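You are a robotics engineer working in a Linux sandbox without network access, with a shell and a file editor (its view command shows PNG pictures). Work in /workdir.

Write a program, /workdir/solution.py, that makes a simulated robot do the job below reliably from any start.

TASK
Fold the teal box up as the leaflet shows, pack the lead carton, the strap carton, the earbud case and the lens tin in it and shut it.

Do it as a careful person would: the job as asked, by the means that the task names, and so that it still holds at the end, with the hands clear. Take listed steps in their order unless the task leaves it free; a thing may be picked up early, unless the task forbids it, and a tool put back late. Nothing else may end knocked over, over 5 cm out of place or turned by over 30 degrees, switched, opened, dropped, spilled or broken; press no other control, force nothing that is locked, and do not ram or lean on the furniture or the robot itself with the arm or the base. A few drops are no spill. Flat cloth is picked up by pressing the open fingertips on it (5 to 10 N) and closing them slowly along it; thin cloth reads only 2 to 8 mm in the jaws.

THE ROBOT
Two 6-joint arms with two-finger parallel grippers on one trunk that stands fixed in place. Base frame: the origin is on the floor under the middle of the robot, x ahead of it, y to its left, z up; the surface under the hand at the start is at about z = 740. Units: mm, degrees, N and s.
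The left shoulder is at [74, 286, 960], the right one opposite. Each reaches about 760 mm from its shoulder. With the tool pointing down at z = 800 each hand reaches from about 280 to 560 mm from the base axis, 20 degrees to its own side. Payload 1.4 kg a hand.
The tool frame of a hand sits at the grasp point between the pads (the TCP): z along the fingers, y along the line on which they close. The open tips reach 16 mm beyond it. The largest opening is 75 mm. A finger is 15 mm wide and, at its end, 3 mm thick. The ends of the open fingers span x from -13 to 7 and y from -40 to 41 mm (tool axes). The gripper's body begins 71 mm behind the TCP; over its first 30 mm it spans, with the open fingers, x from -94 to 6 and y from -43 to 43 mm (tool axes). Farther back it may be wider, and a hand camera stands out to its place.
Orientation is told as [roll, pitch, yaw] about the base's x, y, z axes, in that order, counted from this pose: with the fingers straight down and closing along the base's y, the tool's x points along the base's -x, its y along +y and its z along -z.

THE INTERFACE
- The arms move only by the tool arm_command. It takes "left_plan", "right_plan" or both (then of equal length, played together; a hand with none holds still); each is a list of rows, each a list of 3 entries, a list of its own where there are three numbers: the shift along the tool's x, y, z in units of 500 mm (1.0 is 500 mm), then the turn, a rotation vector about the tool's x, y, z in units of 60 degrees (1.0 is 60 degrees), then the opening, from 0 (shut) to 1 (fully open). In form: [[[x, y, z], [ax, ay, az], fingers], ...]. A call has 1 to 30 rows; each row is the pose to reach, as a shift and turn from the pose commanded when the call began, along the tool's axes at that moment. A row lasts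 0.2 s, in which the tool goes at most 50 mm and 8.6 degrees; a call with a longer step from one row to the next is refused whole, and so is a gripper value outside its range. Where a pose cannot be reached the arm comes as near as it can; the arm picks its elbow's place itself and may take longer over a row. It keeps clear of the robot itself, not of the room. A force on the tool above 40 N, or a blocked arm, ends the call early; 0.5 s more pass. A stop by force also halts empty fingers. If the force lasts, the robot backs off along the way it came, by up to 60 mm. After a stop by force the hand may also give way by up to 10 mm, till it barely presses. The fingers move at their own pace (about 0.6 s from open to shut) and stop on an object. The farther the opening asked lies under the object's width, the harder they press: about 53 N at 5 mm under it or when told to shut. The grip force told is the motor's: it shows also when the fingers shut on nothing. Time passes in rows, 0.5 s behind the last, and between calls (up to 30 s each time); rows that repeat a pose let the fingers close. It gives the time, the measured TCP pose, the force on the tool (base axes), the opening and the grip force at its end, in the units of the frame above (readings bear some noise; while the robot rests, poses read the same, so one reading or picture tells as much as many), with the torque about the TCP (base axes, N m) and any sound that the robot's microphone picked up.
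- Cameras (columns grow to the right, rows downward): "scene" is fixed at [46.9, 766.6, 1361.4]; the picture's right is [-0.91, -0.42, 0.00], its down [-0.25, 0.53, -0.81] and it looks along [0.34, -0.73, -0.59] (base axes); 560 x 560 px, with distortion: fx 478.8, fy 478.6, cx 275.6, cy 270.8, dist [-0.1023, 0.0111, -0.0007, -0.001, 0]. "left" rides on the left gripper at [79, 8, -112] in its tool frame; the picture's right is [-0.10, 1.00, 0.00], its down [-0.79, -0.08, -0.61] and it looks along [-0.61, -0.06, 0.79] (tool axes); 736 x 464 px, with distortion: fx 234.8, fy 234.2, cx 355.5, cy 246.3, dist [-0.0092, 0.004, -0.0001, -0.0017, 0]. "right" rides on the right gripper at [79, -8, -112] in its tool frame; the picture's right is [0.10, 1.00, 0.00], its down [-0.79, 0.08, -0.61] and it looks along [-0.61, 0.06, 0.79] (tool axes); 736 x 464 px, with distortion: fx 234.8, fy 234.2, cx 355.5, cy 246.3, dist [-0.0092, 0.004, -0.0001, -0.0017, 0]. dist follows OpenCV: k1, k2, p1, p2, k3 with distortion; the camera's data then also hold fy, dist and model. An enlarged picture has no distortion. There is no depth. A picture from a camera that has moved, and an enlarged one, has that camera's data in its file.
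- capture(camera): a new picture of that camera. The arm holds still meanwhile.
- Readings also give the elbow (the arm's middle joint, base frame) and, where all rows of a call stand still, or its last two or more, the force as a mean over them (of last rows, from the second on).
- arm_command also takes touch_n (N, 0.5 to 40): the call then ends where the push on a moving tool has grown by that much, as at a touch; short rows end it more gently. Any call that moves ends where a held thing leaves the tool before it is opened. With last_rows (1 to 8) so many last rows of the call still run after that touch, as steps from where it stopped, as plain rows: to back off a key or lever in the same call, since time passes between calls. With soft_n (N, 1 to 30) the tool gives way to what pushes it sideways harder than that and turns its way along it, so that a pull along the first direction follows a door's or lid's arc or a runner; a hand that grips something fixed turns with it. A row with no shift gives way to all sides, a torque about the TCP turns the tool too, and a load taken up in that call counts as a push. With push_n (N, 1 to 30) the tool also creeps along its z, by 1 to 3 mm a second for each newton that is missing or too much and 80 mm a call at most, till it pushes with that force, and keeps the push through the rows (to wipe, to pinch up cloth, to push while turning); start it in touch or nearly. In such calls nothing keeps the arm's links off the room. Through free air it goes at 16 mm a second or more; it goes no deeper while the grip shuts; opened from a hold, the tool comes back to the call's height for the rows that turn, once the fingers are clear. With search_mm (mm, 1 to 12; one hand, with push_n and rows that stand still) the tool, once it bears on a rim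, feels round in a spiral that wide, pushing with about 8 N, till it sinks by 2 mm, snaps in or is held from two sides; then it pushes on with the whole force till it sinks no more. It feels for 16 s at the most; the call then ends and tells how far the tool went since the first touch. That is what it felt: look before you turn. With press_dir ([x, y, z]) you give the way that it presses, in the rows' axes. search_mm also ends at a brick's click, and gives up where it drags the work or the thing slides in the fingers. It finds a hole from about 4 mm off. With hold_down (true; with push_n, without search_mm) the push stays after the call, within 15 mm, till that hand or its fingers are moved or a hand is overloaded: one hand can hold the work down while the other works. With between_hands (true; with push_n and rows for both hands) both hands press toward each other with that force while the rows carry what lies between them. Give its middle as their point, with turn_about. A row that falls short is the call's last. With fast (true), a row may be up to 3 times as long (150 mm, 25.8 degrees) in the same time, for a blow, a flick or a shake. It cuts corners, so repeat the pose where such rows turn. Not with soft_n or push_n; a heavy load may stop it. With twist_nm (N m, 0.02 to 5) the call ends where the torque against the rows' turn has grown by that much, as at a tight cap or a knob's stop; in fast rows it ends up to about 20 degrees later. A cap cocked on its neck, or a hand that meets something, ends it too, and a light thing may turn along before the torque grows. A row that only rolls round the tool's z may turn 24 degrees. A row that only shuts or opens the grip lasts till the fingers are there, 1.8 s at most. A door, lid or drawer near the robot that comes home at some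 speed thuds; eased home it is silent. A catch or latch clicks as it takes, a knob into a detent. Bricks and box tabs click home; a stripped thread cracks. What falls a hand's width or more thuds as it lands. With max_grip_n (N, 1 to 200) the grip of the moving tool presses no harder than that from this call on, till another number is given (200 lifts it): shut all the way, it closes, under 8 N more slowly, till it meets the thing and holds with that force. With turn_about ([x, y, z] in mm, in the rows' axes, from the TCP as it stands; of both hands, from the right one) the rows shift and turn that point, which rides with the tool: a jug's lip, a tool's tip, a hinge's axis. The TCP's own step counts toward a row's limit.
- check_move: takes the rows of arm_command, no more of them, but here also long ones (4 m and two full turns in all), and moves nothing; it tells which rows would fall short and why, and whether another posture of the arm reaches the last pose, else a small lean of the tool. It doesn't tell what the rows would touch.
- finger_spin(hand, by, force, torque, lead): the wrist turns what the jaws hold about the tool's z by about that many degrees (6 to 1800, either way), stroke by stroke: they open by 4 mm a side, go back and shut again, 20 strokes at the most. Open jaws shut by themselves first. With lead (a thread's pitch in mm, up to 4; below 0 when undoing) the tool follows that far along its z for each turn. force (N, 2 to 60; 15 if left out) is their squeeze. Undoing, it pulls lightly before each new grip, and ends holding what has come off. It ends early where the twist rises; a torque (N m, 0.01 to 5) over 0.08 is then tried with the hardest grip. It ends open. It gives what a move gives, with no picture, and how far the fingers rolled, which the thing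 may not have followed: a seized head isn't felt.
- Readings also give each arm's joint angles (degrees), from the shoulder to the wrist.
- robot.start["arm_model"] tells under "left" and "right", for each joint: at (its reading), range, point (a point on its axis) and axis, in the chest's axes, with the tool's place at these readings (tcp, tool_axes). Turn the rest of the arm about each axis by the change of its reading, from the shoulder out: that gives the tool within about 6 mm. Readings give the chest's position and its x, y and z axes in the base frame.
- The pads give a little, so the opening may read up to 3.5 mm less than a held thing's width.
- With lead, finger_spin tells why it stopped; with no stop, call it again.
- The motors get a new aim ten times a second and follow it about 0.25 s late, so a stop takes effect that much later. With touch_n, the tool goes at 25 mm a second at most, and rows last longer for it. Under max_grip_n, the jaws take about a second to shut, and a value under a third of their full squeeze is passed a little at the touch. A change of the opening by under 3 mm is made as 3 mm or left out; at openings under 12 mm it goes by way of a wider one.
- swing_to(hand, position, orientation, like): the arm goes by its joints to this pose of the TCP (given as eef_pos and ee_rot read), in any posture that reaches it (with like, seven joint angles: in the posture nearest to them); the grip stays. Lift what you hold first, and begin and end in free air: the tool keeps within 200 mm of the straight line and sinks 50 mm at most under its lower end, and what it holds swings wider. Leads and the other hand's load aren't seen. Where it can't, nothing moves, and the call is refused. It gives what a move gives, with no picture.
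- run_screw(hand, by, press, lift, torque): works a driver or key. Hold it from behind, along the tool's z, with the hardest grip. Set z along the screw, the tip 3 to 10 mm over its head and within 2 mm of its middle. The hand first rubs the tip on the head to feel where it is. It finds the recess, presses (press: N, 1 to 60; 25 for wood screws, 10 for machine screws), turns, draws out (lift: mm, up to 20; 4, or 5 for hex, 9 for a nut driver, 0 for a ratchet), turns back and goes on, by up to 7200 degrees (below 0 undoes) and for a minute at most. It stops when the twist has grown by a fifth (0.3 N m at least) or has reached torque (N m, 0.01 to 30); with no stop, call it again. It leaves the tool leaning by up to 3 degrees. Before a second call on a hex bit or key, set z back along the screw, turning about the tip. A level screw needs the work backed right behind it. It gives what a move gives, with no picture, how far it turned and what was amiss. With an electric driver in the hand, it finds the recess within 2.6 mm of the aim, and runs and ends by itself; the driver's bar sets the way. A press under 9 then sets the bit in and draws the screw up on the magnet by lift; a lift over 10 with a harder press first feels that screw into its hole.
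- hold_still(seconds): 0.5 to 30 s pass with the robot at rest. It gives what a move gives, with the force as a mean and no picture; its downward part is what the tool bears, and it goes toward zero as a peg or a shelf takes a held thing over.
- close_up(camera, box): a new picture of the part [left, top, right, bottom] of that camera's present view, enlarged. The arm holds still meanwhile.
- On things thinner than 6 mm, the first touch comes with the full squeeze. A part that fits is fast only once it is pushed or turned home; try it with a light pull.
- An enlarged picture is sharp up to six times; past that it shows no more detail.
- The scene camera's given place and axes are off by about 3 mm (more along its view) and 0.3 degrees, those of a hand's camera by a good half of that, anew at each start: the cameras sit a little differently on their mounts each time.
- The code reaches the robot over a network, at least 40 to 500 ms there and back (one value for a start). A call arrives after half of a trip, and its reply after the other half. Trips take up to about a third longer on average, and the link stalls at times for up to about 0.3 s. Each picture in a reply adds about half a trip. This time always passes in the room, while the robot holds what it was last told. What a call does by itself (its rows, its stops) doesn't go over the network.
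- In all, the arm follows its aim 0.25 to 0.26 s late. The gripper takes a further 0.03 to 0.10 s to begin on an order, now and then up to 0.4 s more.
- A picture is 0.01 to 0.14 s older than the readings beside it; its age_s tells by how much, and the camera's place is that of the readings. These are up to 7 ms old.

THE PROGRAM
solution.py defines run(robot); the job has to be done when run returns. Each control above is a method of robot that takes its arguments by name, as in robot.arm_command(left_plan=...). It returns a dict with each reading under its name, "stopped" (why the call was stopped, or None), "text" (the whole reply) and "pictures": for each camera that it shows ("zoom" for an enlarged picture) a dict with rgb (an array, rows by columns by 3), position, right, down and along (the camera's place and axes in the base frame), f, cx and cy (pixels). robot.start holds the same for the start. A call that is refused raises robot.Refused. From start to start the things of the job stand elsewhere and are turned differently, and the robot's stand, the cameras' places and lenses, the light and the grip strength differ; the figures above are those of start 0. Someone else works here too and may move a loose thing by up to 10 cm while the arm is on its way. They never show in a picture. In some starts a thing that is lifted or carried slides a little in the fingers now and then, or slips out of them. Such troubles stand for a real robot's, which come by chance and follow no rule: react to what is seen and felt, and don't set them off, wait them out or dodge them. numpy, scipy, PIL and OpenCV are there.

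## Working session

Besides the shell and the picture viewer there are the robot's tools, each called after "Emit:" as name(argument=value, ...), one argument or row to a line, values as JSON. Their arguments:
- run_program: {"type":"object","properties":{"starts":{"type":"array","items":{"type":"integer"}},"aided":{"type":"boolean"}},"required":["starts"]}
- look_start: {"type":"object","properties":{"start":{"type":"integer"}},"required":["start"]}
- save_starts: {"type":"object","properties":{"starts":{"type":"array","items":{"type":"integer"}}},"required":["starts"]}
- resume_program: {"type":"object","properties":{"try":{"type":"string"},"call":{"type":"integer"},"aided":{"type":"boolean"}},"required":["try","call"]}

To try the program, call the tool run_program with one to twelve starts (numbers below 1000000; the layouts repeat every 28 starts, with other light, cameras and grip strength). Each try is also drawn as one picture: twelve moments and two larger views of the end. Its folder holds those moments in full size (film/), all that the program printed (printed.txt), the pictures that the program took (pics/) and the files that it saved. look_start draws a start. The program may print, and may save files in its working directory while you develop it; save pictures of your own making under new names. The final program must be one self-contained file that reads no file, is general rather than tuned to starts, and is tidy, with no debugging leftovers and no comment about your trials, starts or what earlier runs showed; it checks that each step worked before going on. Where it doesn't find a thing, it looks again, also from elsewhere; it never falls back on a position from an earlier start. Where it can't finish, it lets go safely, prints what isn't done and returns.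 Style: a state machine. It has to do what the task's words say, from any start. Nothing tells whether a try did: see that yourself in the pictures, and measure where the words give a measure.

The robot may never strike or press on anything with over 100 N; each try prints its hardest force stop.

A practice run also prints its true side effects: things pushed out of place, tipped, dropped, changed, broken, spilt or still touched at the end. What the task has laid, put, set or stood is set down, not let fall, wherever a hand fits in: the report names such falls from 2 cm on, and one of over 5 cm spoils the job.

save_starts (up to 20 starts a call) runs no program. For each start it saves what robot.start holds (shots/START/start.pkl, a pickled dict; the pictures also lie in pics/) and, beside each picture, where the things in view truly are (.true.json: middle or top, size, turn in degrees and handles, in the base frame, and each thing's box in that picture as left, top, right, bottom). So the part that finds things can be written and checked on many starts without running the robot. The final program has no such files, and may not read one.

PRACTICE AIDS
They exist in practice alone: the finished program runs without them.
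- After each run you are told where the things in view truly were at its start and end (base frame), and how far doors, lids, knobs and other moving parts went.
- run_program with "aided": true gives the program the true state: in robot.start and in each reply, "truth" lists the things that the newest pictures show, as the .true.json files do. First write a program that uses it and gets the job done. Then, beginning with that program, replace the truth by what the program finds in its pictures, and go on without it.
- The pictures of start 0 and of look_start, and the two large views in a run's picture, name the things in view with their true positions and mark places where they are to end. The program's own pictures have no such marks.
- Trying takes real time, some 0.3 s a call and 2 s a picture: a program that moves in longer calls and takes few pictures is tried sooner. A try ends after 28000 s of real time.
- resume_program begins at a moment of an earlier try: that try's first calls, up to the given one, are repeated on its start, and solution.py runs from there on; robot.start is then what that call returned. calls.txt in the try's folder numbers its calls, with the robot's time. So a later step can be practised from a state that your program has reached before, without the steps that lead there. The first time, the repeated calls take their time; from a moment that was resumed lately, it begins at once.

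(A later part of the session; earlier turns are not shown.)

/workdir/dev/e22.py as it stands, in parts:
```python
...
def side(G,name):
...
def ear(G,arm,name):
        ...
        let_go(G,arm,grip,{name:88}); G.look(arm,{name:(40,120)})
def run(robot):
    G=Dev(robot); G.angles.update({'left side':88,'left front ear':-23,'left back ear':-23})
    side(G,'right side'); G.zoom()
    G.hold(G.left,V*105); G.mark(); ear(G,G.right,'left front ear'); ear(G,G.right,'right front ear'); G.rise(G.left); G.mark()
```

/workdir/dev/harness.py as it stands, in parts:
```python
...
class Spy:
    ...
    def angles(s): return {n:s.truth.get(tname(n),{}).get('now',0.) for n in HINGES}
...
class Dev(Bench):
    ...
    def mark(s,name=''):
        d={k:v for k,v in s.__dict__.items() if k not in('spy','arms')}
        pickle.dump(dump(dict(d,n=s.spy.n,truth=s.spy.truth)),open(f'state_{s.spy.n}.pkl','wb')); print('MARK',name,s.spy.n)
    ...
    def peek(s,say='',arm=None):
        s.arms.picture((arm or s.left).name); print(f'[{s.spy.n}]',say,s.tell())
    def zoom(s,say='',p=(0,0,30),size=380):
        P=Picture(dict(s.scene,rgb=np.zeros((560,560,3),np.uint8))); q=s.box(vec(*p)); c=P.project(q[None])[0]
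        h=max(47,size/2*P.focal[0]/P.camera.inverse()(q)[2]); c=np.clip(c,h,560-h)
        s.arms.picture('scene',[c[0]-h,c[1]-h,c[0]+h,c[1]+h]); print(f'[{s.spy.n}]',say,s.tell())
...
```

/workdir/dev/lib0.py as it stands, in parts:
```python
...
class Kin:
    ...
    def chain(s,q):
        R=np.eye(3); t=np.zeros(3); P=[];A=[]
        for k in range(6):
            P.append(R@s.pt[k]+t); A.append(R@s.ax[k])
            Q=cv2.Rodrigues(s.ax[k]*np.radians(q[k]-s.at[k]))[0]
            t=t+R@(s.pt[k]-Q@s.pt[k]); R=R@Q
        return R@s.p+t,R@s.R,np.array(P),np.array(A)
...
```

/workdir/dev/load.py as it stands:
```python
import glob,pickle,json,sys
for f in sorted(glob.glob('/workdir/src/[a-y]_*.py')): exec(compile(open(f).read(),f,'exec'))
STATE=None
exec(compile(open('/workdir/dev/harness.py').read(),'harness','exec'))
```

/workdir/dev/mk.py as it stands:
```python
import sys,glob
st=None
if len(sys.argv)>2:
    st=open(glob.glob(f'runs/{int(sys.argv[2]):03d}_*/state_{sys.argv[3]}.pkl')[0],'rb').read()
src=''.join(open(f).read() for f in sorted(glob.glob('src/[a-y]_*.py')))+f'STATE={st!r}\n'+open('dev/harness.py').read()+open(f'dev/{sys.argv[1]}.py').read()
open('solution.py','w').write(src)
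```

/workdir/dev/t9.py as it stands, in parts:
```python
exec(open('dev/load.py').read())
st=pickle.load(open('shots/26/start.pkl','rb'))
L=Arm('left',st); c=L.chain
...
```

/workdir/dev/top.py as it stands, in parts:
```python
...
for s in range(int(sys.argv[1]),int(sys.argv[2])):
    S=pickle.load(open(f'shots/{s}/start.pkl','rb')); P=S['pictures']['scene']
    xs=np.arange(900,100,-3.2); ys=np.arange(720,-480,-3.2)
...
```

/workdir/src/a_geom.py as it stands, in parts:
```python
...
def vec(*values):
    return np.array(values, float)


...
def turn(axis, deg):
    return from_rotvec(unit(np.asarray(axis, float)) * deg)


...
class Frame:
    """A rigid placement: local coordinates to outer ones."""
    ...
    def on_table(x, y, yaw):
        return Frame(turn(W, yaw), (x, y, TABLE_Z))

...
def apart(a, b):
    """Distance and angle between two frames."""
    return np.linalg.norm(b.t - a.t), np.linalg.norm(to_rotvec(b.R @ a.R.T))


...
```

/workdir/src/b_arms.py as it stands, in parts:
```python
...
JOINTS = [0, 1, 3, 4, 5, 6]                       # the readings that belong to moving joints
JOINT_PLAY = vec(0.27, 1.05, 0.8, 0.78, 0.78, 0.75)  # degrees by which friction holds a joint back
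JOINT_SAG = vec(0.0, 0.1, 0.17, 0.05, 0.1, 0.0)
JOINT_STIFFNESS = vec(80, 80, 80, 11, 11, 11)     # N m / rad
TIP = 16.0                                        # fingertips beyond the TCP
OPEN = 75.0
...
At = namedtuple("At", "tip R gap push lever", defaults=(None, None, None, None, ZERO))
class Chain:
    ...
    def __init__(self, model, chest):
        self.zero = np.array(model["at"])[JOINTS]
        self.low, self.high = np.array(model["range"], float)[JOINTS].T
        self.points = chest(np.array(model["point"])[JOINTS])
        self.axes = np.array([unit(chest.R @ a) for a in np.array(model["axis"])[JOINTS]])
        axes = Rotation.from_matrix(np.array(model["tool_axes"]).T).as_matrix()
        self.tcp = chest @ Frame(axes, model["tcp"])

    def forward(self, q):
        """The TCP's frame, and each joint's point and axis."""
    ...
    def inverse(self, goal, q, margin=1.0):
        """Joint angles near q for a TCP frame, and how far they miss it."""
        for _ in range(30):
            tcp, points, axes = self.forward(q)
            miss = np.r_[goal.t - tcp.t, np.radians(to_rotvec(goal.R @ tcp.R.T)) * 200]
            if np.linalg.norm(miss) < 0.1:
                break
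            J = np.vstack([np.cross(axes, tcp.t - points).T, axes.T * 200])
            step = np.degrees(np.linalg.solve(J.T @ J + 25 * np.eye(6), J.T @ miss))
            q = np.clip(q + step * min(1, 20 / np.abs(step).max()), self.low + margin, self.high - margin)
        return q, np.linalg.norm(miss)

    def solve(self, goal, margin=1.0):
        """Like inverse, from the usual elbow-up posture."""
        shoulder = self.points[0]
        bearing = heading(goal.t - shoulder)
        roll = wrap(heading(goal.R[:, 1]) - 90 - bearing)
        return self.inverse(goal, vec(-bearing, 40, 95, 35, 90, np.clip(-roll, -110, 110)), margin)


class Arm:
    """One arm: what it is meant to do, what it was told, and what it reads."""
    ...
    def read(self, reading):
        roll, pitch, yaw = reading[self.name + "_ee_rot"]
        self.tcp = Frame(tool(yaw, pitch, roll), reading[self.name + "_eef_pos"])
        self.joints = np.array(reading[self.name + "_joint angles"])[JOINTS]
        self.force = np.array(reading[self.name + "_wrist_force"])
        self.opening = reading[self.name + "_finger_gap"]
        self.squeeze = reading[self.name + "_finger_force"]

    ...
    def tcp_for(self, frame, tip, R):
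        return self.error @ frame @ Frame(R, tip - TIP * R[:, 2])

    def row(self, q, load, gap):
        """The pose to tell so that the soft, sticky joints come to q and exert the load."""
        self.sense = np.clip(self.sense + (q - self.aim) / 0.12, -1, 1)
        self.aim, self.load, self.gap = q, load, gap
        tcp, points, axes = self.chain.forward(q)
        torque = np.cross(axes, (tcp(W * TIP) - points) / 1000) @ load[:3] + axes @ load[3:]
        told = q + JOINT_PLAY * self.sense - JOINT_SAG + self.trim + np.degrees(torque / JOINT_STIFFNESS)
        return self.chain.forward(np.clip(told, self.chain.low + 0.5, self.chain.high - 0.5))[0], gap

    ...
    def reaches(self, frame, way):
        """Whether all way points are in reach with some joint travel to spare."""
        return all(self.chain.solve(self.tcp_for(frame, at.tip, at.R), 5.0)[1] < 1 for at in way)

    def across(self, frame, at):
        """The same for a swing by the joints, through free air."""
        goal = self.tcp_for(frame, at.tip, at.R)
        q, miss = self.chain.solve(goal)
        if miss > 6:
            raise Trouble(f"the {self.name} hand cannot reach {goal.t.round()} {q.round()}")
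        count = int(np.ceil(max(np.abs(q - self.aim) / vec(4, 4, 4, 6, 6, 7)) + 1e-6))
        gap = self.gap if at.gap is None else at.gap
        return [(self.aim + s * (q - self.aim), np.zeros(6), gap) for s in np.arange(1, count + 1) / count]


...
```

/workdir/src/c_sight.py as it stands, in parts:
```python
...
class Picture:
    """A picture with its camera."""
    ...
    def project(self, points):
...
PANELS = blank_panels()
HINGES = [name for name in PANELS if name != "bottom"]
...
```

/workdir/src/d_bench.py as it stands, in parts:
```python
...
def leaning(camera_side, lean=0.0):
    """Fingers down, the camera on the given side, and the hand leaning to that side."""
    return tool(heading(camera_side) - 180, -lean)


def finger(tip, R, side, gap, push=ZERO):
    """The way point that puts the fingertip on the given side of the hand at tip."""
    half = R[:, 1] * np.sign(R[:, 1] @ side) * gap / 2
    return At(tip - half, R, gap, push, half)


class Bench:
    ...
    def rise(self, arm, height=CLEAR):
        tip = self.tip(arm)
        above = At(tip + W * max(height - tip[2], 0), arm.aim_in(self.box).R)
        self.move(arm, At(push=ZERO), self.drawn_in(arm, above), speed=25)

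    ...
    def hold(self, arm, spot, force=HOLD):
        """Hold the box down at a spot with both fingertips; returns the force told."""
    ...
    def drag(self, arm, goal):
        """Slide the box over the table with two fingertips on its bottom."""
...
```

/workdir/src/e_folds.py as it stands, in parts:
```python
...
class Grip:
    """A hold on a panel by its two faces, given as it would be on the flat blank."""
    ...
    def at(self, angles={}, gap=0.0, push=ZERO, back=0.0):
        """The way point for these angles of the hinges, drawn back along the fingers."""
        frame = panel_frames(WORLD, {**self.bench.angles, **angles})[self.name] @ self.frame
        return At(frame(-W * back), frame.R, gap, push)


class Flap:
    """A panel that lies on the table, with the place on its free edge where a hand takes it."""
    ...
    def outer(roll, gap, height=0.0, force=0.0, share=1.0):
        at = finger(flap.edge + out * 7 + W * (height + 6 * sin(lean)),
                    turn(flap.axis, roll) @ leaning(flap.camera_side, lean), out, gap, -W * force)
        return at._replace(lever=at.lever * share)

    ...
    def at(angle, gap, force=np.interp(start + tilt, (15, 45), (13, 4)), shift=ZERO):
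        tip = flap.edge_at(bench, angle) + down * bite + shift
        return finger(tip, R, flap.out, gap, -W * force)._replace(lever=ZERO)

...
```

```bash
cd /workdir; python3 - <<'EOF'
s=open('src/b_arms.py').read()
s=s.replace('''        told = q + JOINT_PLAY * self.sense - JOINT_SAG + self.trim + np.degrees(torque / JOINT_STIFFNESS)
''','''        bend = np.degrees(torque / JOINT_STIFFNESS)
        bend /= max(1.0, *(apart(tcp, self.chain.forward(q + bend)[0]) / MOST_BEND))
        told = q + JOINT_PLAY * self.sense - JOINT_SAG + self.trim + bend
''').replace('''TIP = 16.0   ''','''MOST_BEND = vec(125, 24)                          # mm and degrees by which a command may lead the tool
TIP = 16.0   ''')
open('src/b_arms.py','w').write(s)
EOF
python3 dev/mk.py e22 50 53
```

```text
(no output)
```

Emit:
resume_program(
  try="050_start26",
  call=53,
  aided=true,
)

```text
start 26: the program crashed; ended at 125 s after 13 calls; force stops 0; side effects: order box is still touched; picture: runs/052_start26/film.png
truly, at the start (base frame, mm): teal box middle [451.0, 101.0, 741.0], turned 1.0 degrees; lead carton middle [348.0, -240.0, 750.0], turned 31.0 degrees; teal box inside top [451.0, 102.0, 743.0], turned 1.0 degrees; strap carton middle [307.0, -84.0, 748.0], turned 18.0 degrees; earbud case middle [502.0, -375.0, 750.0], turned 60.0 degrees; lens tin middle [497.0, -198.0, 749.0], turned 52.0 degrees; teal box left front ear middle [331.0, -5.0, 741.0], turned to -0.0 degrees (shut 90.0, open 0.0); teal box left side middle [328.0, 98.0, 741.0], turned to 0.0 degrees (shut 90.0, open 0.0); teal box front wall middle [454.0, -3.0, 741.0], turned to -0.0 degrees (shut 90.0, open 0.0); teal box left back ear middle [326.0, 200.0, 741.0],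 turned to 0.0 degrees (shut 90.0, open 0.0); teal box wall top middle [455.0, -32.0, 741.0], turned to -0.0 degrees (shut 90.0, open 0.0); teal box inner wall middle [455.0, -62.0, 741.0], turned to -0.0 degrees (shut 90.0, open 0.0); teal box back wall middle [449.0, 204.0, 741.0], turned to -0.0 degrees (shut 90.0, open 0.0); yellow lead middle [337.0, -535.0, 742.0]; small yellow plug middle [457.0, -511.0, 744.0], turned -90.0 degrees; teal box left lid wing middle [334.0, 302.0, 741.0], turned to 0.0 degrees (shut 90.0, open 0.0)
truly, at the end (base frame, mm): teal box middle [406.0, 110.0, 741.0], turned 1.0 degrees; lead carton middle [348.0, -240.0, 750.0], turned 31.0 degrees; teal box inside top [406.0, 111.0, 743.0], turned 1.0 degrees; strap carton middle [279.0, -88.0, 748.0], turned 22.0 degrees; earbud case middle [502.0, -375.0, 750.0], turned 60.0 degrees; lens tin middle [497.0, -198.0, 749.0], turned 52.0 degrees; teal box right side middle [528.0, 112.0, 747.0], turned to 12.5 degrees (shut 90.0, open 0.0); teal box right back ear middle [526.0, 215.0, 747.0], turned to 0.4 degrees (shut 90.0, open 0.0); teal box back wall middle [404.0, 213.0, 742.0], turned to 0.1 degrees (shut 90.0, open 0.0); teal box right front ear middle [530.0, 10.0, 747.0], turned to 0.4 degrees (shut 90.0, open 0.0); teal box front wall middle [408.0, 6.0, 742.0], turned to 0.2 degrees (shut 90.0, open 0.0); teal box right lid wing middle [514.0, 316.0, 742.0], turned to 0.1 degrees (shut 90.0, open 0.0); teal box wall top middle [408.0, -23.0, 742.0], turned to 0.0 degrees (shut 90.0, open 0.0); teal box left side middle [308.0, 108.0, 768.0], turned to 88.1 degrees (shut 90.0, open 0.0); teal box lid middle [402.0, 311.0, 742.0], turned to -0.1 degrees (shut 90.0, open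 0.0); leaflet middle [718.0, 178.0, 873.0], turned -96.0 degrees
truly, parts that move: teal box left front ear turns from 90 (shut) to 0 (open) degrees: -0 at the start, -22.8 to -0 on the way, -22.8 at the end; teal box left side turns from 90 (shut) to 0 (open) degrees: 0 at the start, 0 to 88.2 on the way, 88.1 at the end; teal box front wall turns from 90 (shut) to 0 (open) degrees: -0 at the start, -0 to 0.2 on the way, 0.2 at the end; teal box left back ear turns from 90 (shut) to 0 (open) degrees: 0 at the start, -22.8 to 0 on the way, -22.8 at the end; teal box wall top turns from 90 (shut) to 0 (open) degrees: -0 at the start, -0 to 0.1 on the way, 0 at the end; teal box inner wall turns from 90 (shut) to 0 (open) degrees: -0 at the start, -0 to -0 on the way, -0 at the end; teal box back wall turns from 90 (shut) to 0 (open) degrees: -0 at the start, -0.3 to 0.2 on the way, 0.1 at the end; teal box left lid wing turns from 90 (shut) to 0 (open) degrees: 0 at the start, 0 to 0.2 on the way, 0.2 at the end
     squeeze 44 6 14.3 6.8 [ 2.4 -1.6 23.9]
Traceback (most recent call last):
  File "solution.py", line 997, in run
    side(G,'right side'); G.zoom()
    ~~~~^^^^^^^^^^^^^^^^
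  File "solution.py", line 974, in side
    if pinch_up(G,L,flap)>=11: break
       ~~~~~~~~^^^^^^^^^^
  File "solution.py", line 789, in pinch_up
    bench.move(arm, inner(7, force), inner(top, force), spin=2, max_grip_n=15)
    ~~~~~~~~~~^^^^^^^^^^^^^^^^^^^^^^^^^^^^^^^^^^^^^^^^^^^^^^^^^^^^^^^^^^^^^^^^
  File "solution.py", line 616, in move
    self.arms.move(self.box, {arm: way}, **options)
    ~~~~~~~~~~~~~~^^^^^^^^^^^^^^^^^^^^^^^^^^^^^^^^^
  File "solution.py", line 262, in move
    self.play({arm: arm.along(frame, own, counts) for arm, own in stations.items()}, **options)
    ~~~~~~~~~^^^^^^^^^^^^^^^^^^^^^^^^^^^^^^^^^^^^^^^^^^^^^^^^^^^^^^^^^^^^^^^^^^^^^^^^^^^^^^^^^^
  File "solution.py", line 293, in play
    raise Trouble(f"a move ended early: {reply['stopped'] or why[0]}")
<run_path>.Trouble: a move ended early: stopped in row 20 (left hand): the arm was blocked (hand on something outside); the commanded pose is now the measured one
```

```bash
cd /workdir; tail -2 runs/052_start26/log.txt | cut -c1-260; grep -h "blocked" runs/*/log.txt | cut -c1-250; ls runs/052_start26/film | tail -2
```

```text
65 l n=8 p=[520.7, 143.0, 757.5] r=[2.2, -6.2, -88.6] F=[2.4, -1.6, 23.9] g=66.2,6.8 q=[ 22  60  64  51  85 -66] e=[ 0.1  0.3  0.6  0.5 -0.6  0.3]  
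66 l n=20 p=[505.6, 143.1, 767.6] r=[41.4, -5.2, -93.2] F=[-1.1, 0.4, 3.3] g=44.2,0.1 q=[ 29  40 119 -19 103 -67] e=[-0.2  1.4  0.6 -0.7 -1.6  0. ] stopped in row 20 (left hand): the arm was blocked (hand on something outside); the commanded pose is now the me
66 l n=20 p=[506.9, 145.4, 768.1] r=[41.1, -5.5, -93.4] F=[-0.8, 1.0, 2.2] g=45.5,0.1 q=[ 28  40 119 -19 102 -68] e=[-0.7  1.2  0.5 -0.6 -2.3 -0.4] stopped in row 20 (left hand): the arm was blocked (hand on something outside); the commanded pose is 
66 l n=20 p=[505.6, 143.1, 767.6] r=[41.4, -5.2, -93.2] F=[-1.1, 0.4, 3.3] g=44.2,0.1 q=[ 29  40 119 -19 103 -67] e=[-0.2  1.4  0.6 -0.7 -1.6  0. ] stopped in row 20 (left hand): the arm was blocked (hand on something outside); the commanded pose is 
10_125s.png
11_125s.png
```

```bash
cd /workdir; python3 -c "
import cv2,glob
f=sorted(glob.glob('runs/052_start26/film/*'))[-1]
im=cv2.imread(f); print(im.shape); h,w=im.shape[:2]
cv2.imwrite('tmp/a.png',cv2.resize(im[int(h*.2):int(h*.7),int(w*.2):int(w*.75)],None,fx=3,fy=3,interpolation=cv2.INTER_CUBIC))"
```

```text
(400, 640, 3)
```

View /workdir/tmp/a.png

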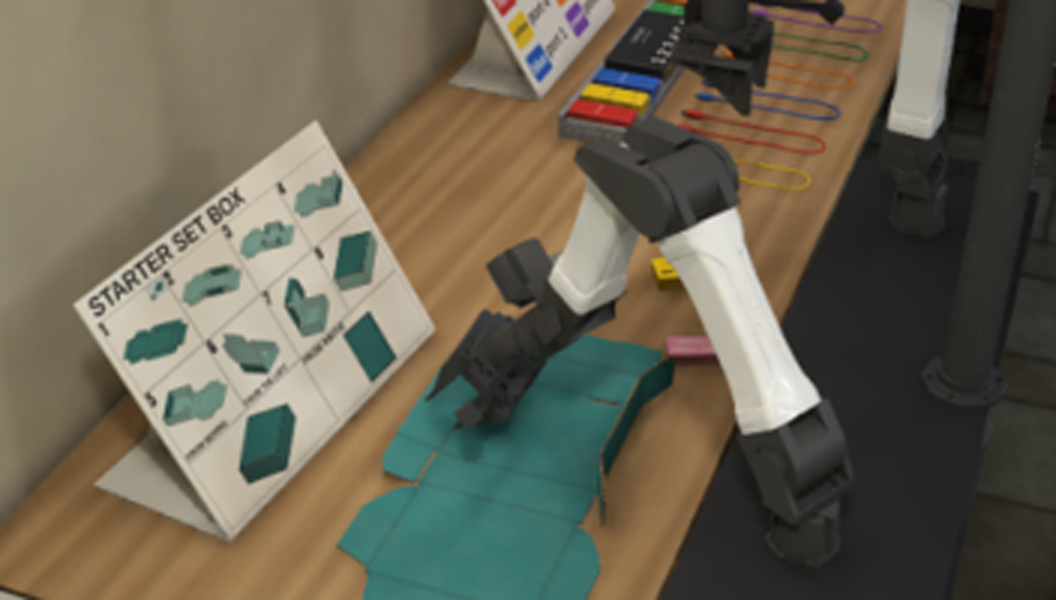

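```bash
cd /workdir; sed -i 's/MOST_BEND = vec(125, 24) /MOST_BEND = vec(105, 23) /' src/b_arms.py; python3 dev/mk.py e22 50 53
```

```text
(no output)
```

Emit:
resume_program(
  try="050_start26",
  call=53,
  aided=true,
)

```text
start 26: the program crashed; ended at 109 s after 8 calls; force stops 0; side effects: none; picture: runs/053_start26/film.png
truly, at the start (base frame, mm): teal box middle [451.0, 101.0, 741.0], turned 1.0 degrees; lead carton middle [348.0, -240.0, 750.0], turned 31.0 degrees; teal box inside top [451.0, 102.0, 743.0], turned 1.0 degrees; strap carton middle [307.0, -84.0, 748.0], turned 18.0 degrees; earbud case middle [502.0, -375.0, 750.0], turned 60.0 degrees; lens tin middle [497.0, -198.0, 749.0], turned 52.0 degrees; teal box left front ear middle [331.0, -5.0, 741.0], turned to -0.0 degrees (shut 90.0, open 0.0); teal box left side middle [328.0, 98.0, 741.0], turned to 0.0 degrees (shut 90.0, open 0.0); teal box front wall middle [454.0, -3.0, 741.0], turned to -0.0 degrees (shut 90.0, open 0.0); teal box left back ear middle [326.0, 200.0, 741.0], turned to 0.0 degrees (shut 90.0, open 0.0); teal box wall top middle [455.0, -32.0, 741.0], turned to -0.0 degrees (shut 90.0, open 0.0); teal box inner wall middle [455.0, -62.0, 741.0], turned to -0.0 degrees (shut 90.0, open 0.0); teal box back wall middle [449.0, 204.0, 741.0], turned to -0.0 degrees (shut 90.0, open 0.0); yellow lead middle [337.0, -535.0, 742.0]; small yellow plug middle [457.0, -511.0, 744.0], turned -90.0 degrees; teal box left lid wing middle [334.0, 302.0, 741.0], turned to 0.0 degrees (shut 90.0, open 0.0)
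truly, at the end (base frame, mm): teal box middle [409.0, 109.0, 742.0], turned 1.0 degrees; lead carton middle [348.0, -240.0, 750.0], turned 31.0 degrees; teal box inside top [409.0, 111.0, 743.0], turned 1.0 degrees; strap carton middle [279.0, -88.0, 748.0], turned 22.0 degrees; earbud case middle [502.0, -375.0, 750.0], turned 60.0 degrees; lens tin middle [497.0, -198.0, 749.0], turned 52.0 degrees; teal box right side middle [532.0, 112.0, 742.0], turned to 0.4 degrees (shut 90.0, open 0.0); teal box right back ear middle [530.0, 215.0, 742.0], turned to 0.2 degrees (shut 90.0, open 0.0); teal box right front ear middle [534.0, 10.0, 742.0], turned to 0.5 degrees (shut 90.0, open 0.0); teal box back wall middle [407.0, 213.0, 742.0], turned to -0.3 degrees (shut 90.0, open 0.0); teal box right lid wing middle [517.0, 316.0, 742.0], turned to 0.1 degrees (shut 90.0, open 0.0); teal box front wall middle [411.0, 6.0, 742.0], turned to 0.2 degrees (shut 90.0, open 0.0); leaflet middle [718.0, 178.0, 873.0], turned -96.0 degrees; teal box wall top middle [412.0, -24.0, 742.0], turned to 0.1 degrees (shut 90.0, open 0.0); teal box lid middle [405.0, 311.0, 741.0], turned to 0.2 degrees (shut 90.0, open 0.0); teal box left side middle [312.0, 107.0, 768.0], turned to 88.2 degrees (shut 90.0, open 0.0)
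truly, parts that move: teal box left front ear turns from 90 (shut) to 0 (open) degrees: -0 at the start, -22.8 to -0 on the way, -22.8 at the end; teal box left side turns from 90 (shut) to 0 (open) degrees: 0 at the start, 0 to 88.2 on the way, 88.2 at the end; teal box front wall turns from 90 (shut) to 0 (open) degrees: -0 at the start, -0 to 0.2 on the way, 0.2 at the end; teal box left back ear turns from 90 (shut) to 0 (open) degrees: 0 at the start, -22.8 to 0 on the way, -22.8 at the end; teal box wall top turns from 90 (shut) to 0 (open) degrees: -0 at the start, -0 to 0.1 on the way, 0.1 at the end; teal box inner wall turns from 90 (shut) to 0 (open) degrees: -0 at the start, -0 to -0 on the way, -0 at the end; teal box back wall turns from 90 (shut) to 0 (open) degrees: -0 at the start, -0.3 to -0 on the way, -0.3 at the end; teal box left lid wing turns from 90 (shut) to 0 (open) degrees: 0 at the start, 0 to 0.2 on the way, 0.2 at the end
Traceback (most recent call last):
  File "solution.py", line 997, in run
    side(G,'right side'); G.zoom()
    ~~~~^^^^^^^^^^^^^^^^
  File "solution.py", line 974, in side
    if pinch_up(G,L,flap)>=11: break
       ~~~~~~~~^^^^^^^^^^
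  File "solution.py", line 782, in pinch_up
    bench.move(arm, outer(-3, length + 7, force=9, share=0), outer(-7, length + 7, force=9),
    ~~~~~~~~~~^^^^^^^^^^^^^^^^^^^^^^^^^^^^^^^^^^^^^^^^^^^^^^^^^^^^^^^^^^^^^^^^^^^^^^^^^^^^^^
  File "solution.py", line 616, in move
    self.arms.move(self.box, {arm: way}, **options)
    ~~~~~~~~~~~~~~^^^^^^^^^^^^^^^^^^^^^^^^^^^^^^^^^
  File "solution.py", line 262, in move
    self.play({arm: arm.along(frame, own, counts) for arm, own in stations.items()}, **options)
                    ~~~~~~~~~^^^^^^^^^^^^^^^^^^^^
  File "solution.py", line 220, in along
    raise Trouble(f"the {self.name} hand cannot reach {frame(tip.t).round()}")
<run_path>.Trouble: the left hand cannot reach [533. 141. 744.]
```

```bash
cd /workdir; cat dev/top.py; cat > dev/tops.py <<'EOF'
exec(open('dev/load.py').read())
ims=[]
for n in range(28):
    st=pickle.load(open(f'shots/{n}/start.pkl','rb')); P=Picture(st['pictures']['scene'])
    xs=np.arange(900,100,-4.); ys=np.arange(900,-500,-4.)
    X,Y=np.meshgrid(xs,ys,indexing='ij'); px=P.project(np.stack([X,Y,X*0+740],-1)).astype(np.float32)
    im=cv2.remap(((P.rgb[...,::-1]/255.)**.7*255).astype(np.uint8),px[...,0],px[...,1],cv2.INTER_LINEAR)
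    for y in (0,300,600): cv2.line(im,(int((900-y)/4),0),(int((900-y)/4),200),(255,255,255),1)
    cv2.line(im,(0,125),(350,125),(255,255,255),1)
    cv2.putText(im,str(n),(4,16),0,.6,(0,255,255),2); ims.append(im)
cv2.imwrite('tmp/a.png',np.vstack([np.hstack(ims[i:i+4]) for i in range(0,28,4)]))
EOF
python3 dev/tops.py
```

```text
exec(open('dev/lib0.py').read())
import sys
ims=[]
for s in range(int(sys.argv[1]),int(sys.argv[2])):
    S=pickle.load(open(f'shots/{s}/start.pkl','rb')); P=S['pictures']['scene']
    xs=np.arange(900,100,-3.2); ys=np.arange(720,-480,-3.2)
    X=np.stack(list(np.meshgrid(xs,ys,indexing='ij'))+[np.full((len(xs),len(ys)),740.)],-1)
    px=project(P,X).astype(np.float32); im=cv2.remap(P['rgb'],px[...,0],px[...,1],cv2.INTER_LINEAR)[...,::-1].copy()
    im=((im/255.)**.7*255).astype(np.uint8)
    for x in range(200,900,100): cv2.line(im,(0,int((900-x)/3.2)),(8,int((900-x)/3.2)),(0,255,255),1)
    for x in(300,): cv2.line(im,(0,int((900-x)/3.2)),(400,int((900-x)/3.2)),(0,0,255),1)
    cv2.line(im,(int(720/3.2),0),(int(720/3.2),300),(0,0,255),1)
    cv2.putText(im,str(s),(12,18),0,.6,(0,255,255),2); ims.append(im)
while len(ims)%5: ims.append(ims[0]*0)
cv2.imwrite('tmp/a.png',np.vstack([np.hstack(ims[i:i+5]) for i in range(0,len(ims),5)]))
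```

View /workdir/tmp/a.png

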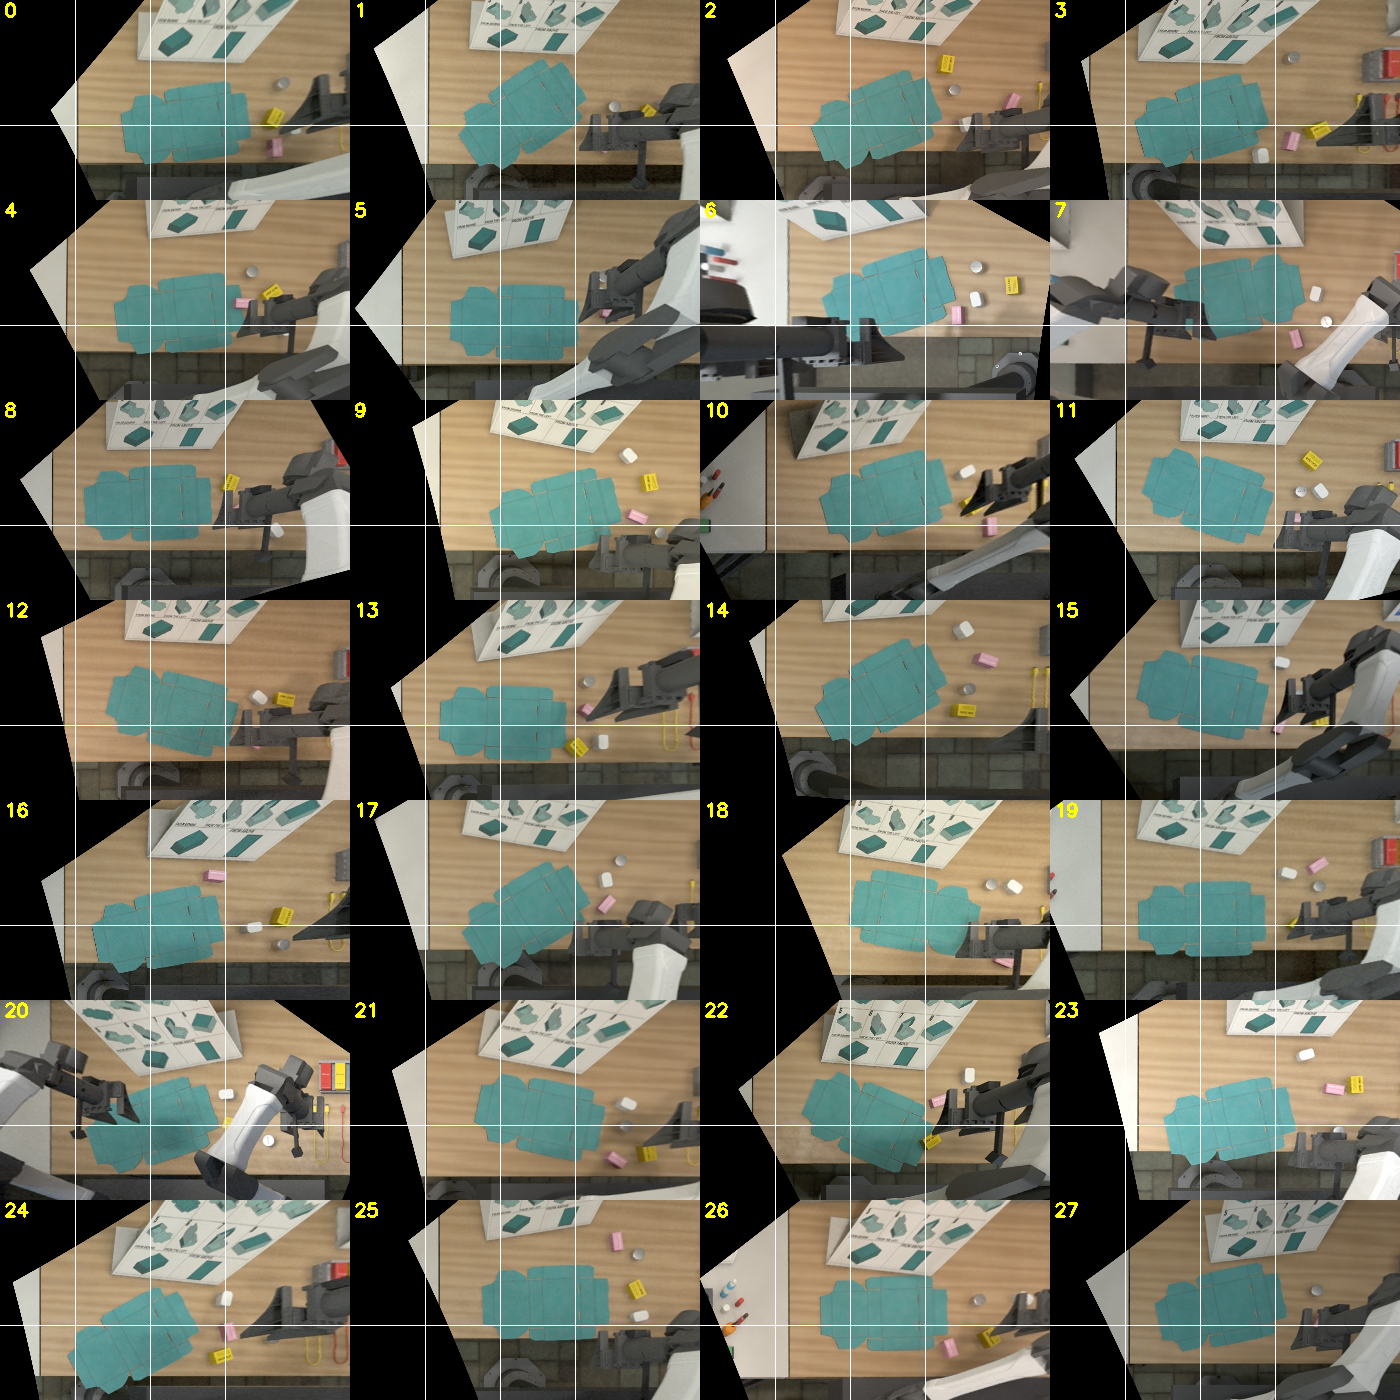

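```bash
cd /workdir; python3 - <<'EOF'
s=open('src/b_arms.py').read()
s=s.replace('''        self.points = chest(np.array(model["point"])[JOINTS])
''','''        self.low[2] = STRAIGHT_ELBOW
        self.points = chest(np.array(model["point"])[JOINTS])
''')
s=s.replace('''MOST_BEND =''','''STRAIGHT_ELBOW = 30.0
SPARE = vec(5, 5, 26, 6, 6, 6)                    # joint travel that a plan leaves unused
MOST_BEND =''')
s=s.replace("self.chain.solve(self.tcp_for(frame, at.tip, at.R), 5.0)[1] < 1","self.chain.solve(self.tcp_for(frame, at.tip, at.R), SPARE)[1] < 1")
s=s.replace("self.low + margin, self.high - margin)","self.low + margin, self.high - np.minimum(margin, 6))")
s=s.replace('''{goal.t.round()} {q.round()}")''','''{goal.t.round()}")''')
open('src/b_arms.py','w').write(s)
EOF
cat > dev/t10.py <<'EOF'
exec(open('dev/load.py').read())
st=pickle.load(open('shots/26/start.pkl','rb'))
L,R=Arm('left',st),Arm('right',st)
class B: angles=dict.fromkeys(HINGES,0.)
def first(arm,box,plan,opts):
    for o in opts:
        if arm.reaches(box,plan(o)): return o
def pinch(name,box):
    p=PANELS[name]; f=Flap((name,),p.hinge+p.outward*p.length+V*25,V)
    def plan(o):
        top,lean=o; Rr=lambda r: turn(f.axis,r)@leaning(V,lean)
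        return [finger(f.edge+f.out*7,Rr(-6),f.out,59),finger(f.edge+f.out*7+W*60,Rr(0),f.out,75),finger(f.edge-f.out*61,Rr(top),-f.out,50)]
    return first(L,box,plan,product((44,38,32),(0,8,16,24)))
def over(name,box):
    p=PANELS[name]; f=Flap((name,),p.hinge+p.outward*p.length+V*25,V)
    def way(o):
        top,tilt,lean=o
        g=Grip(B,name,f.edge-f.out*12,f.out,V,lean)
        return [At(f.edge-f.out*25+W*h,turn(f.axis,-tilt)@leaning(V,lean)) for h in (0,70)]+[g.at({name:top}),g.at({name:top})._replace(tip=g.at({name:155}).tip)]
    return first(L,box,way,product((130,125,120),(15,8,0),(0,8,16,24)))
for name in('left side','right side'):
  for yaw in(0,15,30):
    for cy in (130,190,240):
        print(name,yaw,cy,*[f'{cx}: {pinch(name,Frame.on_table(cx,cy,yaw))} {over(name,Frame.on_table(cx,cy,yaw))}'.replace(', ',',').ljust(28) for cx in((385,400,420,450,470) if name[0]=='l' else (360,380,400,420,450))])
EOF
time python3 dev/t10.py
```

```text
left side 0 130 385: (44,0) (130,15,8)       400: (44,0) (130,15,16)      420: (44,16) (130,15,24)     450: (38,8) (125,15,24)      470: (38,16) (120,15,16)    
left side 0 190 385: (44,0) (130,15,0)       400: (44,0) (130,15,8)       420: (44,8) (125,15,0)       450: (38,0) (125,15,24)      470: (38,16) (120,15,8)     
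left side 0 240 385: (44,0) (130,15,0)       400: (44,0) (130,15,0)       420: (44,0) (125,15,0)       450: (38,0) (120,15,0)       470: (38,16) (120,15,0)     
left side 15 130 385: (44,0) (130,15,0)       400: (44,0) (130,15,0)       420: (44,0) (130,15,8)       450: (44,8) (130,15,16)      470: (44,16) (130,15,24)    
left side 15 190 385: (44,0) (130,15,0)       400: (44,0) (130,15,0)       420: (44,0) (130,15,8)       450: (44,8) (130,15,16)      470: (44,16) (125,15,16)    
left side 15 240 385: (44,0) (130,15,0)       400: (44,0) (130,15,0)       420: (44,0) (130,15,8)       450: (44,16) (130,15,24)     470: (44,24) (125,15,16)    
left side 30 130 385: (44,0) (130,15,0)       400: (44,0) (130,15,0)       420: (44,0) (130,15,0)       450: (44,0) (130,15,8)       470: (44,8) (130,15,16)     
left side 30 190 385: (44,0) (130,15,0)       400: (44,0) (130,15,0)       420: (44,0) (130,15,0)       450: (44,0) (130,15,8)       470: (44,8) (130,15,16)     
left side 30 240 385: (44,0) (130,15,0)       400: (44,0) (130,15,0)       420: (44,0) (130,15,0)       450: (44,0) (130,15,8)       470: (44,8) (130,15,16)     
right side 0 130 360: (44,0) (130,8,8)        380: (44,8) (130,8,24)       400: (44,24) (130,0,8)       420: None (130,0,24)         450: None None              
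right side 0 190 360: (44,0) (130,15,24)      380: (44,0) (130,8,8)        400: (44,16) (130,0,0)       420: None (130,0,16)         450: None None              
right side 0 240 360: (44,0) (130,15,16)      380: (44,0) (130,8,0)        400: (44,0) (130,0,0)        420: None (130,0,0)          450: None None              
right side 15 130 360: (44,0) (130,15,16)      380: (44,0) (130,15,24)      400: (44,8) (130,8,16)       420: (44,16) (130,0,16)      450: None (130,0,24)        
right side 15 190 360: (44,0) (130,15,8)       380: (44,0) (130,15,16)      400: (44,8) (130,8,16)       420: (44,16) (130,8,24)      450: None (130,0,24)        
right side 15 240 360: (44,0) (130,15,0)       380: (44,0) (130,15,24)      400: (44,0) (130,8,16)       420: (44,16) (130,0,0)       450: None (130,0,24)        
right side 30 130 360: (44,0) (130,15,0)       380: (44,0) (130,15,8)       400: (44,0) (130,15,16)      420: (44,8) (130,15,24)      450: (44,16) (130,8,24)     
right side 30 190 360: (44,0) (130,15,0)       380: (44,0) (130,15,8)       400: (44,0) (130,15,16)      420: (44,8) (130,15,24)      450: (44,16) (130,8,24)     
right side 30 240 360: (44,0) (130,15,0)       380: (44,0) (130,15,8)       400: (44,0) (130,15,16)      420: (44,8) (130,8,16)       450: (44,16) (130,0,8)      
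real	0m15.080s
user	0m14.867s
sys	0m0.110s
```

```bash
cd /workdir; python3 - <<'EOF'
s=open('src/e_folds.py').read()
s=s.replace("outer(-7,","outer(-6,")
open('src/e_folds.py','w').write(s)
s=open('dev/e22.py').read()
s=s[:s.index("def run(")]+'''def run(robot):
    G=Dev(robot); G.angles.update({'left side':88,'left front ear':-23,'left back ear':-23})
    G.drag(G.left,Frame.on_table(385,150,20)); G.peek('dragged'); G.mark()
    side(G,'right side'); G.zoom()
    G.drag(G.left,Frame.on_table(380,100,-15)); G.peek('dragged'); G.mark()
    G.hold(G.left,V*105); G.mark(); ear(G,G.right,'left front ear'); ear(G,G.right,'right front ear'); G.rise(G.left); G.mark()
'''
open('dev/e22.py','w').write(s)
EOF
python3 dev/mk.py e22 50 53
```

```text
(no output)
```

Emit:
resume_program(
  try="050_start26",
  call=53,
  aided=true,
)

```text
start 26: the program crashed; ended at 112 s after 13 calls; force stops 0; side effects: none; picture: runs/054_start26/film.png
truly, at the start (base frame, mm): teal box middle [451.0, 101.0, 741.0], turned 1.0 degrees; lead carton middle [348.0, -240.0, 750.0], turned 31.0 degrees; teal box inside top [451.0, 102.0, 743.0], turned 1.0 degrees; strap carton middle [307.0, -84.0, 748.0], turned 18.0 degrees; earbud case middle [502.0, -375.0, 750.0], turned 60.0 degrees; lens tin middle [497.0, -198.0, 749.0], turned 52.0 degrees; teal box left front ear middle [331.0, -5.0, 741.0], turned to -0.0 degrees (shut 90.0, open 0.0); teal box left side middle [328.0, 98.0, 741.0], turned to 0.0 degrees (shut 90.0, open 0.0); teal box front wall middle [454.0, -3.0, 741.0], turned to -0.0 degrees (shut 90.0, open 0.0); teal box left back ear middle [326.0, 200.0, 741.0], turned to 0.0 degrees (shut 90.0, open 0.0); teal box wall top middle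 [455.0, -32.0, 741.0], turned to -0.0 degrees (shut 90.0, open 0.0); teal box inner wall middle [455.0, -62.0, 741.0], turned to -0.0 degrees (shut 90.0, open 0.0); teal box back wall middle [449.0, 204.0, 741.0], turned to -0.0 degrees (shut 90.0, open 0.0); yellow lead middle [337.0, -535.0, 742.0]; small yellow plug middle [457.0, -511.0, 744.0], turned -90.0 degrees; teal box left lid wing middle [334.0, 302.0, 741.0], turned to 0.0 degrees (shut 90.0, open 0.0)
truly, at the end (base frame, mm): teal box middle [387.0, 127.0, 741.0], turned 1.0 degrees; lead carton middle [348.0, -240.0, 750.0], turned 31.0 degrees; teal box inside top [387.0, 128.0, 743.0], turned 1.0 degrees; strap carton middle [274.0, -90.0, 748.0], turned 26.0 degrees; earbud case middle [502.0, -375.0, 750.0], turned 60.0 degrees; lens tin middle [497.0, -198.0, 749.0], turned 52.0 degrees; teal box back wall middle [385.0, 230.0, 741.0], turned to 0.0 degrees (shut 90.0, open 0.0); teal box left side middle [289.0, 125.0, 768.0], turned to 88.2 degrees (shut 90.0, open 0.0); teal box left back ear middle [276.0, 225.0, 768.0], turned to -22.8 degrees (shut 90.0, open 0.0); teal box right back ear middle [508.0, 231.0, 742.0], turned to 0.3 degrees (shut 90.0, open 0.0); teal box right side middle [510.0, 129.0, 742.0], turned to 0.4 degrees (shut 90.0, open 0.0); teal box lid middle [383.0, 328.0, 741.0], turned to -0.0 degrees (shut 90.0, open 0.0); teal box front wall middle [388.0, 23.0, 742.0], turned to 0.1 degrees (shut 90.0, open 0.0); teal box left front ear middle [280.0, 24.0, 768.0], turned to -22.8 degrees (shut 90.0, open 0.0); teal box left lid wing middle [271.0, 329.0, 742.0], turned to 0.2 degrees (shut 90.0, open 0.0); teal box wall top middle [389.0, -7.0, 742.0], turned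 to 0.1 degrees (shut 90.0, open 0.0)
truly, parts that move: teal box left front ear turns from 90 (shut) to 0 (open) degrees: -0 at the start, -22.8 to -0 on the way, -22.8 at the end; teal box left side turns from 90 (shut) to 0 (open) degrees: 0 at the start, 0 to 88.2 on the way, 88.2 at the end; teal box front wall turns from 90 (shut) to 0 (open) degrees: -0 at the start, -0 to 0.2 on the way, 0.1 at the end; teal box left back ear turns from 90 (shut) to 0 (open) degrees: 0 at the start, -22.8 to 0 on the way, -22.8 at the end; teal box wall top turns from 90 (shut) to 0 (open) degrees: -0 at the start, -0 to 0.1 on the way, 0.1 at the end; teal box inner wall turns from 90 (shut) to 0 (open) degrees: -0 at the start, -0 to -0 on the way, -0 at the end; teal box back wall turns from 90 (shut) to 0 (open) degrees: -0 at the start, -0.3 to 0.1 on the way, 0 at the end; teal box left lid wing turns from 90 (shut) to 0 (open) degrees: 0 at the start, 0 to 0.2 on the way, 0.2 at the end
     drag [ 5.2 -3.6 10.2] 16.9
     drag [ 5.7 -3.2 11.4] 20.1
[66] l 31 0.12  | true LS=88 LFE=-23 LBE=-23 [387 127 741] 1.0 
Traceback (most recent call last):
  File "solution.py", line 1000, in run
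    G.drag(G.left,Frame.on_table(385,150,20)); G.peek('dragged'); G.mark()
    ~~~~~~^^^^^^^^^^^^^^^^^^^^^^^^^^^^^^^^^^^
  File "solution.py", line 710, in drag
    self.look(arm)
    ~~~~~~~~~^^^^^
  File "solution.py", line 934, in look
    try: return Bench.look(s,arm,ranges,**k)
                ~~~~~~~~~~^^^^^^^^^^^^^^^^^^
  File "solution.py", line 660, in look
    raise Trouble(f"the {arm.name} hand does not see the box as expected")
<run_path>.Trouble: the left hand does not see the box as expected
```

```bash
cd /workdir; cut -c1-200 runs/054_start26/log.txt; ls runs/054_start26
```

```text
54 l n=2 p=[313.1, 158.1, 856.9] r=[-1.2, -16.2, -89.4] F=[-0.2, -0.8, -1.9] g=30.0,0.0 q=[ 28   9 123  41  75 -60] e=[ 0.3 -0.4 -0.  -0.2 -0.2 -0.2]  
55 l n=5 p=[405.3, 199.8, 867.7] r=[-0.9, -22.3, -88.2] F=[-3.9, -0.2, -1.0] g=50.0,0.0 q=[ 13  21 104  50  68 -75] e=[-0.1 -0.2  0.5 -0.8  0.3  0.4]  
56 l n=1 p=[403.6, 199.0, 867.7] r=[-1.4, -22.6, -88.5] F=[-3.8, 0.0, -0.3] g=50.0,0.1 q=[ 13  21 104  50  68 -75] e=[-0.1 -0.2  0.5 -0.3 -0.2 -0.1]  
58 l n=6 p=[400.6, 147.7, 770.1] r=[-2.4, -21.8, -87.5] F=[0.2, 0.2, 1.2] g=50.0,0.0 q=[ 21  34 110  29  69 -66] e=[-0.  -0.1  0.4  0.5  0.1 -0.2]  
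59 l n=3 p=[404.4, 146.4, 760.1] r=[-1.6, -22.1, -87.5] F=[0.1, 0.6, 0.9] g=50.0,0.1 q=[ 21  36 110  27  69 -66] e=[-0.  -0.1  0.1  0.   0.1  0.2]  
60 l n=3 p=[403.3, 147.6, 757.5] r=[-1.6, -21.7, -87.5] F=[-1.1, 0.8, 16.0] g=50.0,0.0 q=[ 21  36 110  26  70 -66] e=[-0.   0.1  0.4 -0.4  0.5  0.2]  
61 l n=1 p=[403.3, 147.7, 757.4] r=[-1.6, -21.7, -87.5] F=[-1.2, 1.2, 15.3] g=50.0,0.1 q=[ 21  36 110  26  70 -66] e=[-0.   0.1  0.4 -0.4  0.5  0.2]  
62 l n=4 p=[392.0, 162.8, 757.9] r=[-0.3, -22.1, -78.4] F=[5.2, -3.6, 10.2] g=49.8,0.1 q=[ 19  32 118  18  71 -57] e=[ 0.   0.4  0.1 -1.6  0.7  0.2]  
63 l n=4 p=[372.2, 180.6, 756.5] r=[-0.6, -21.6, -68.4] F=[5.7, -3.2, 11.4] g=49.8,0.0 q=[ 18  28 126  12  73 -48] e=[ 0.   0.5  0.5 -1.8  0.8  0.4]  
64 l n=4 p=[374.7, 179.2, 758.7] r=[-1.6, -21.4, -67.5] F=[-2.3, 0.5, 0.1] g=50.0,0.1 q=[ 18  28 124  14  73 -48] e=[ 0.2  0.4 -0.  -0.4  0.4  0.8]  
65 l n=5 p=[381.4, 179.1, 846.9] r=[-0.1, -22.4, -68.6] F=[-0.5, -0.5, -1.1] g=50.0,0.1 q=[ 18  16 118  32  73 -49] e=[-0.  -0.4  0.3 -1.4  0.4  0.1]  
calls.txt
film
film.png
fit_057.jpg
fit_066.jpg
log.txt
look_057.pkl
look_066.pkl
pics
printed.txt
solution.py
```

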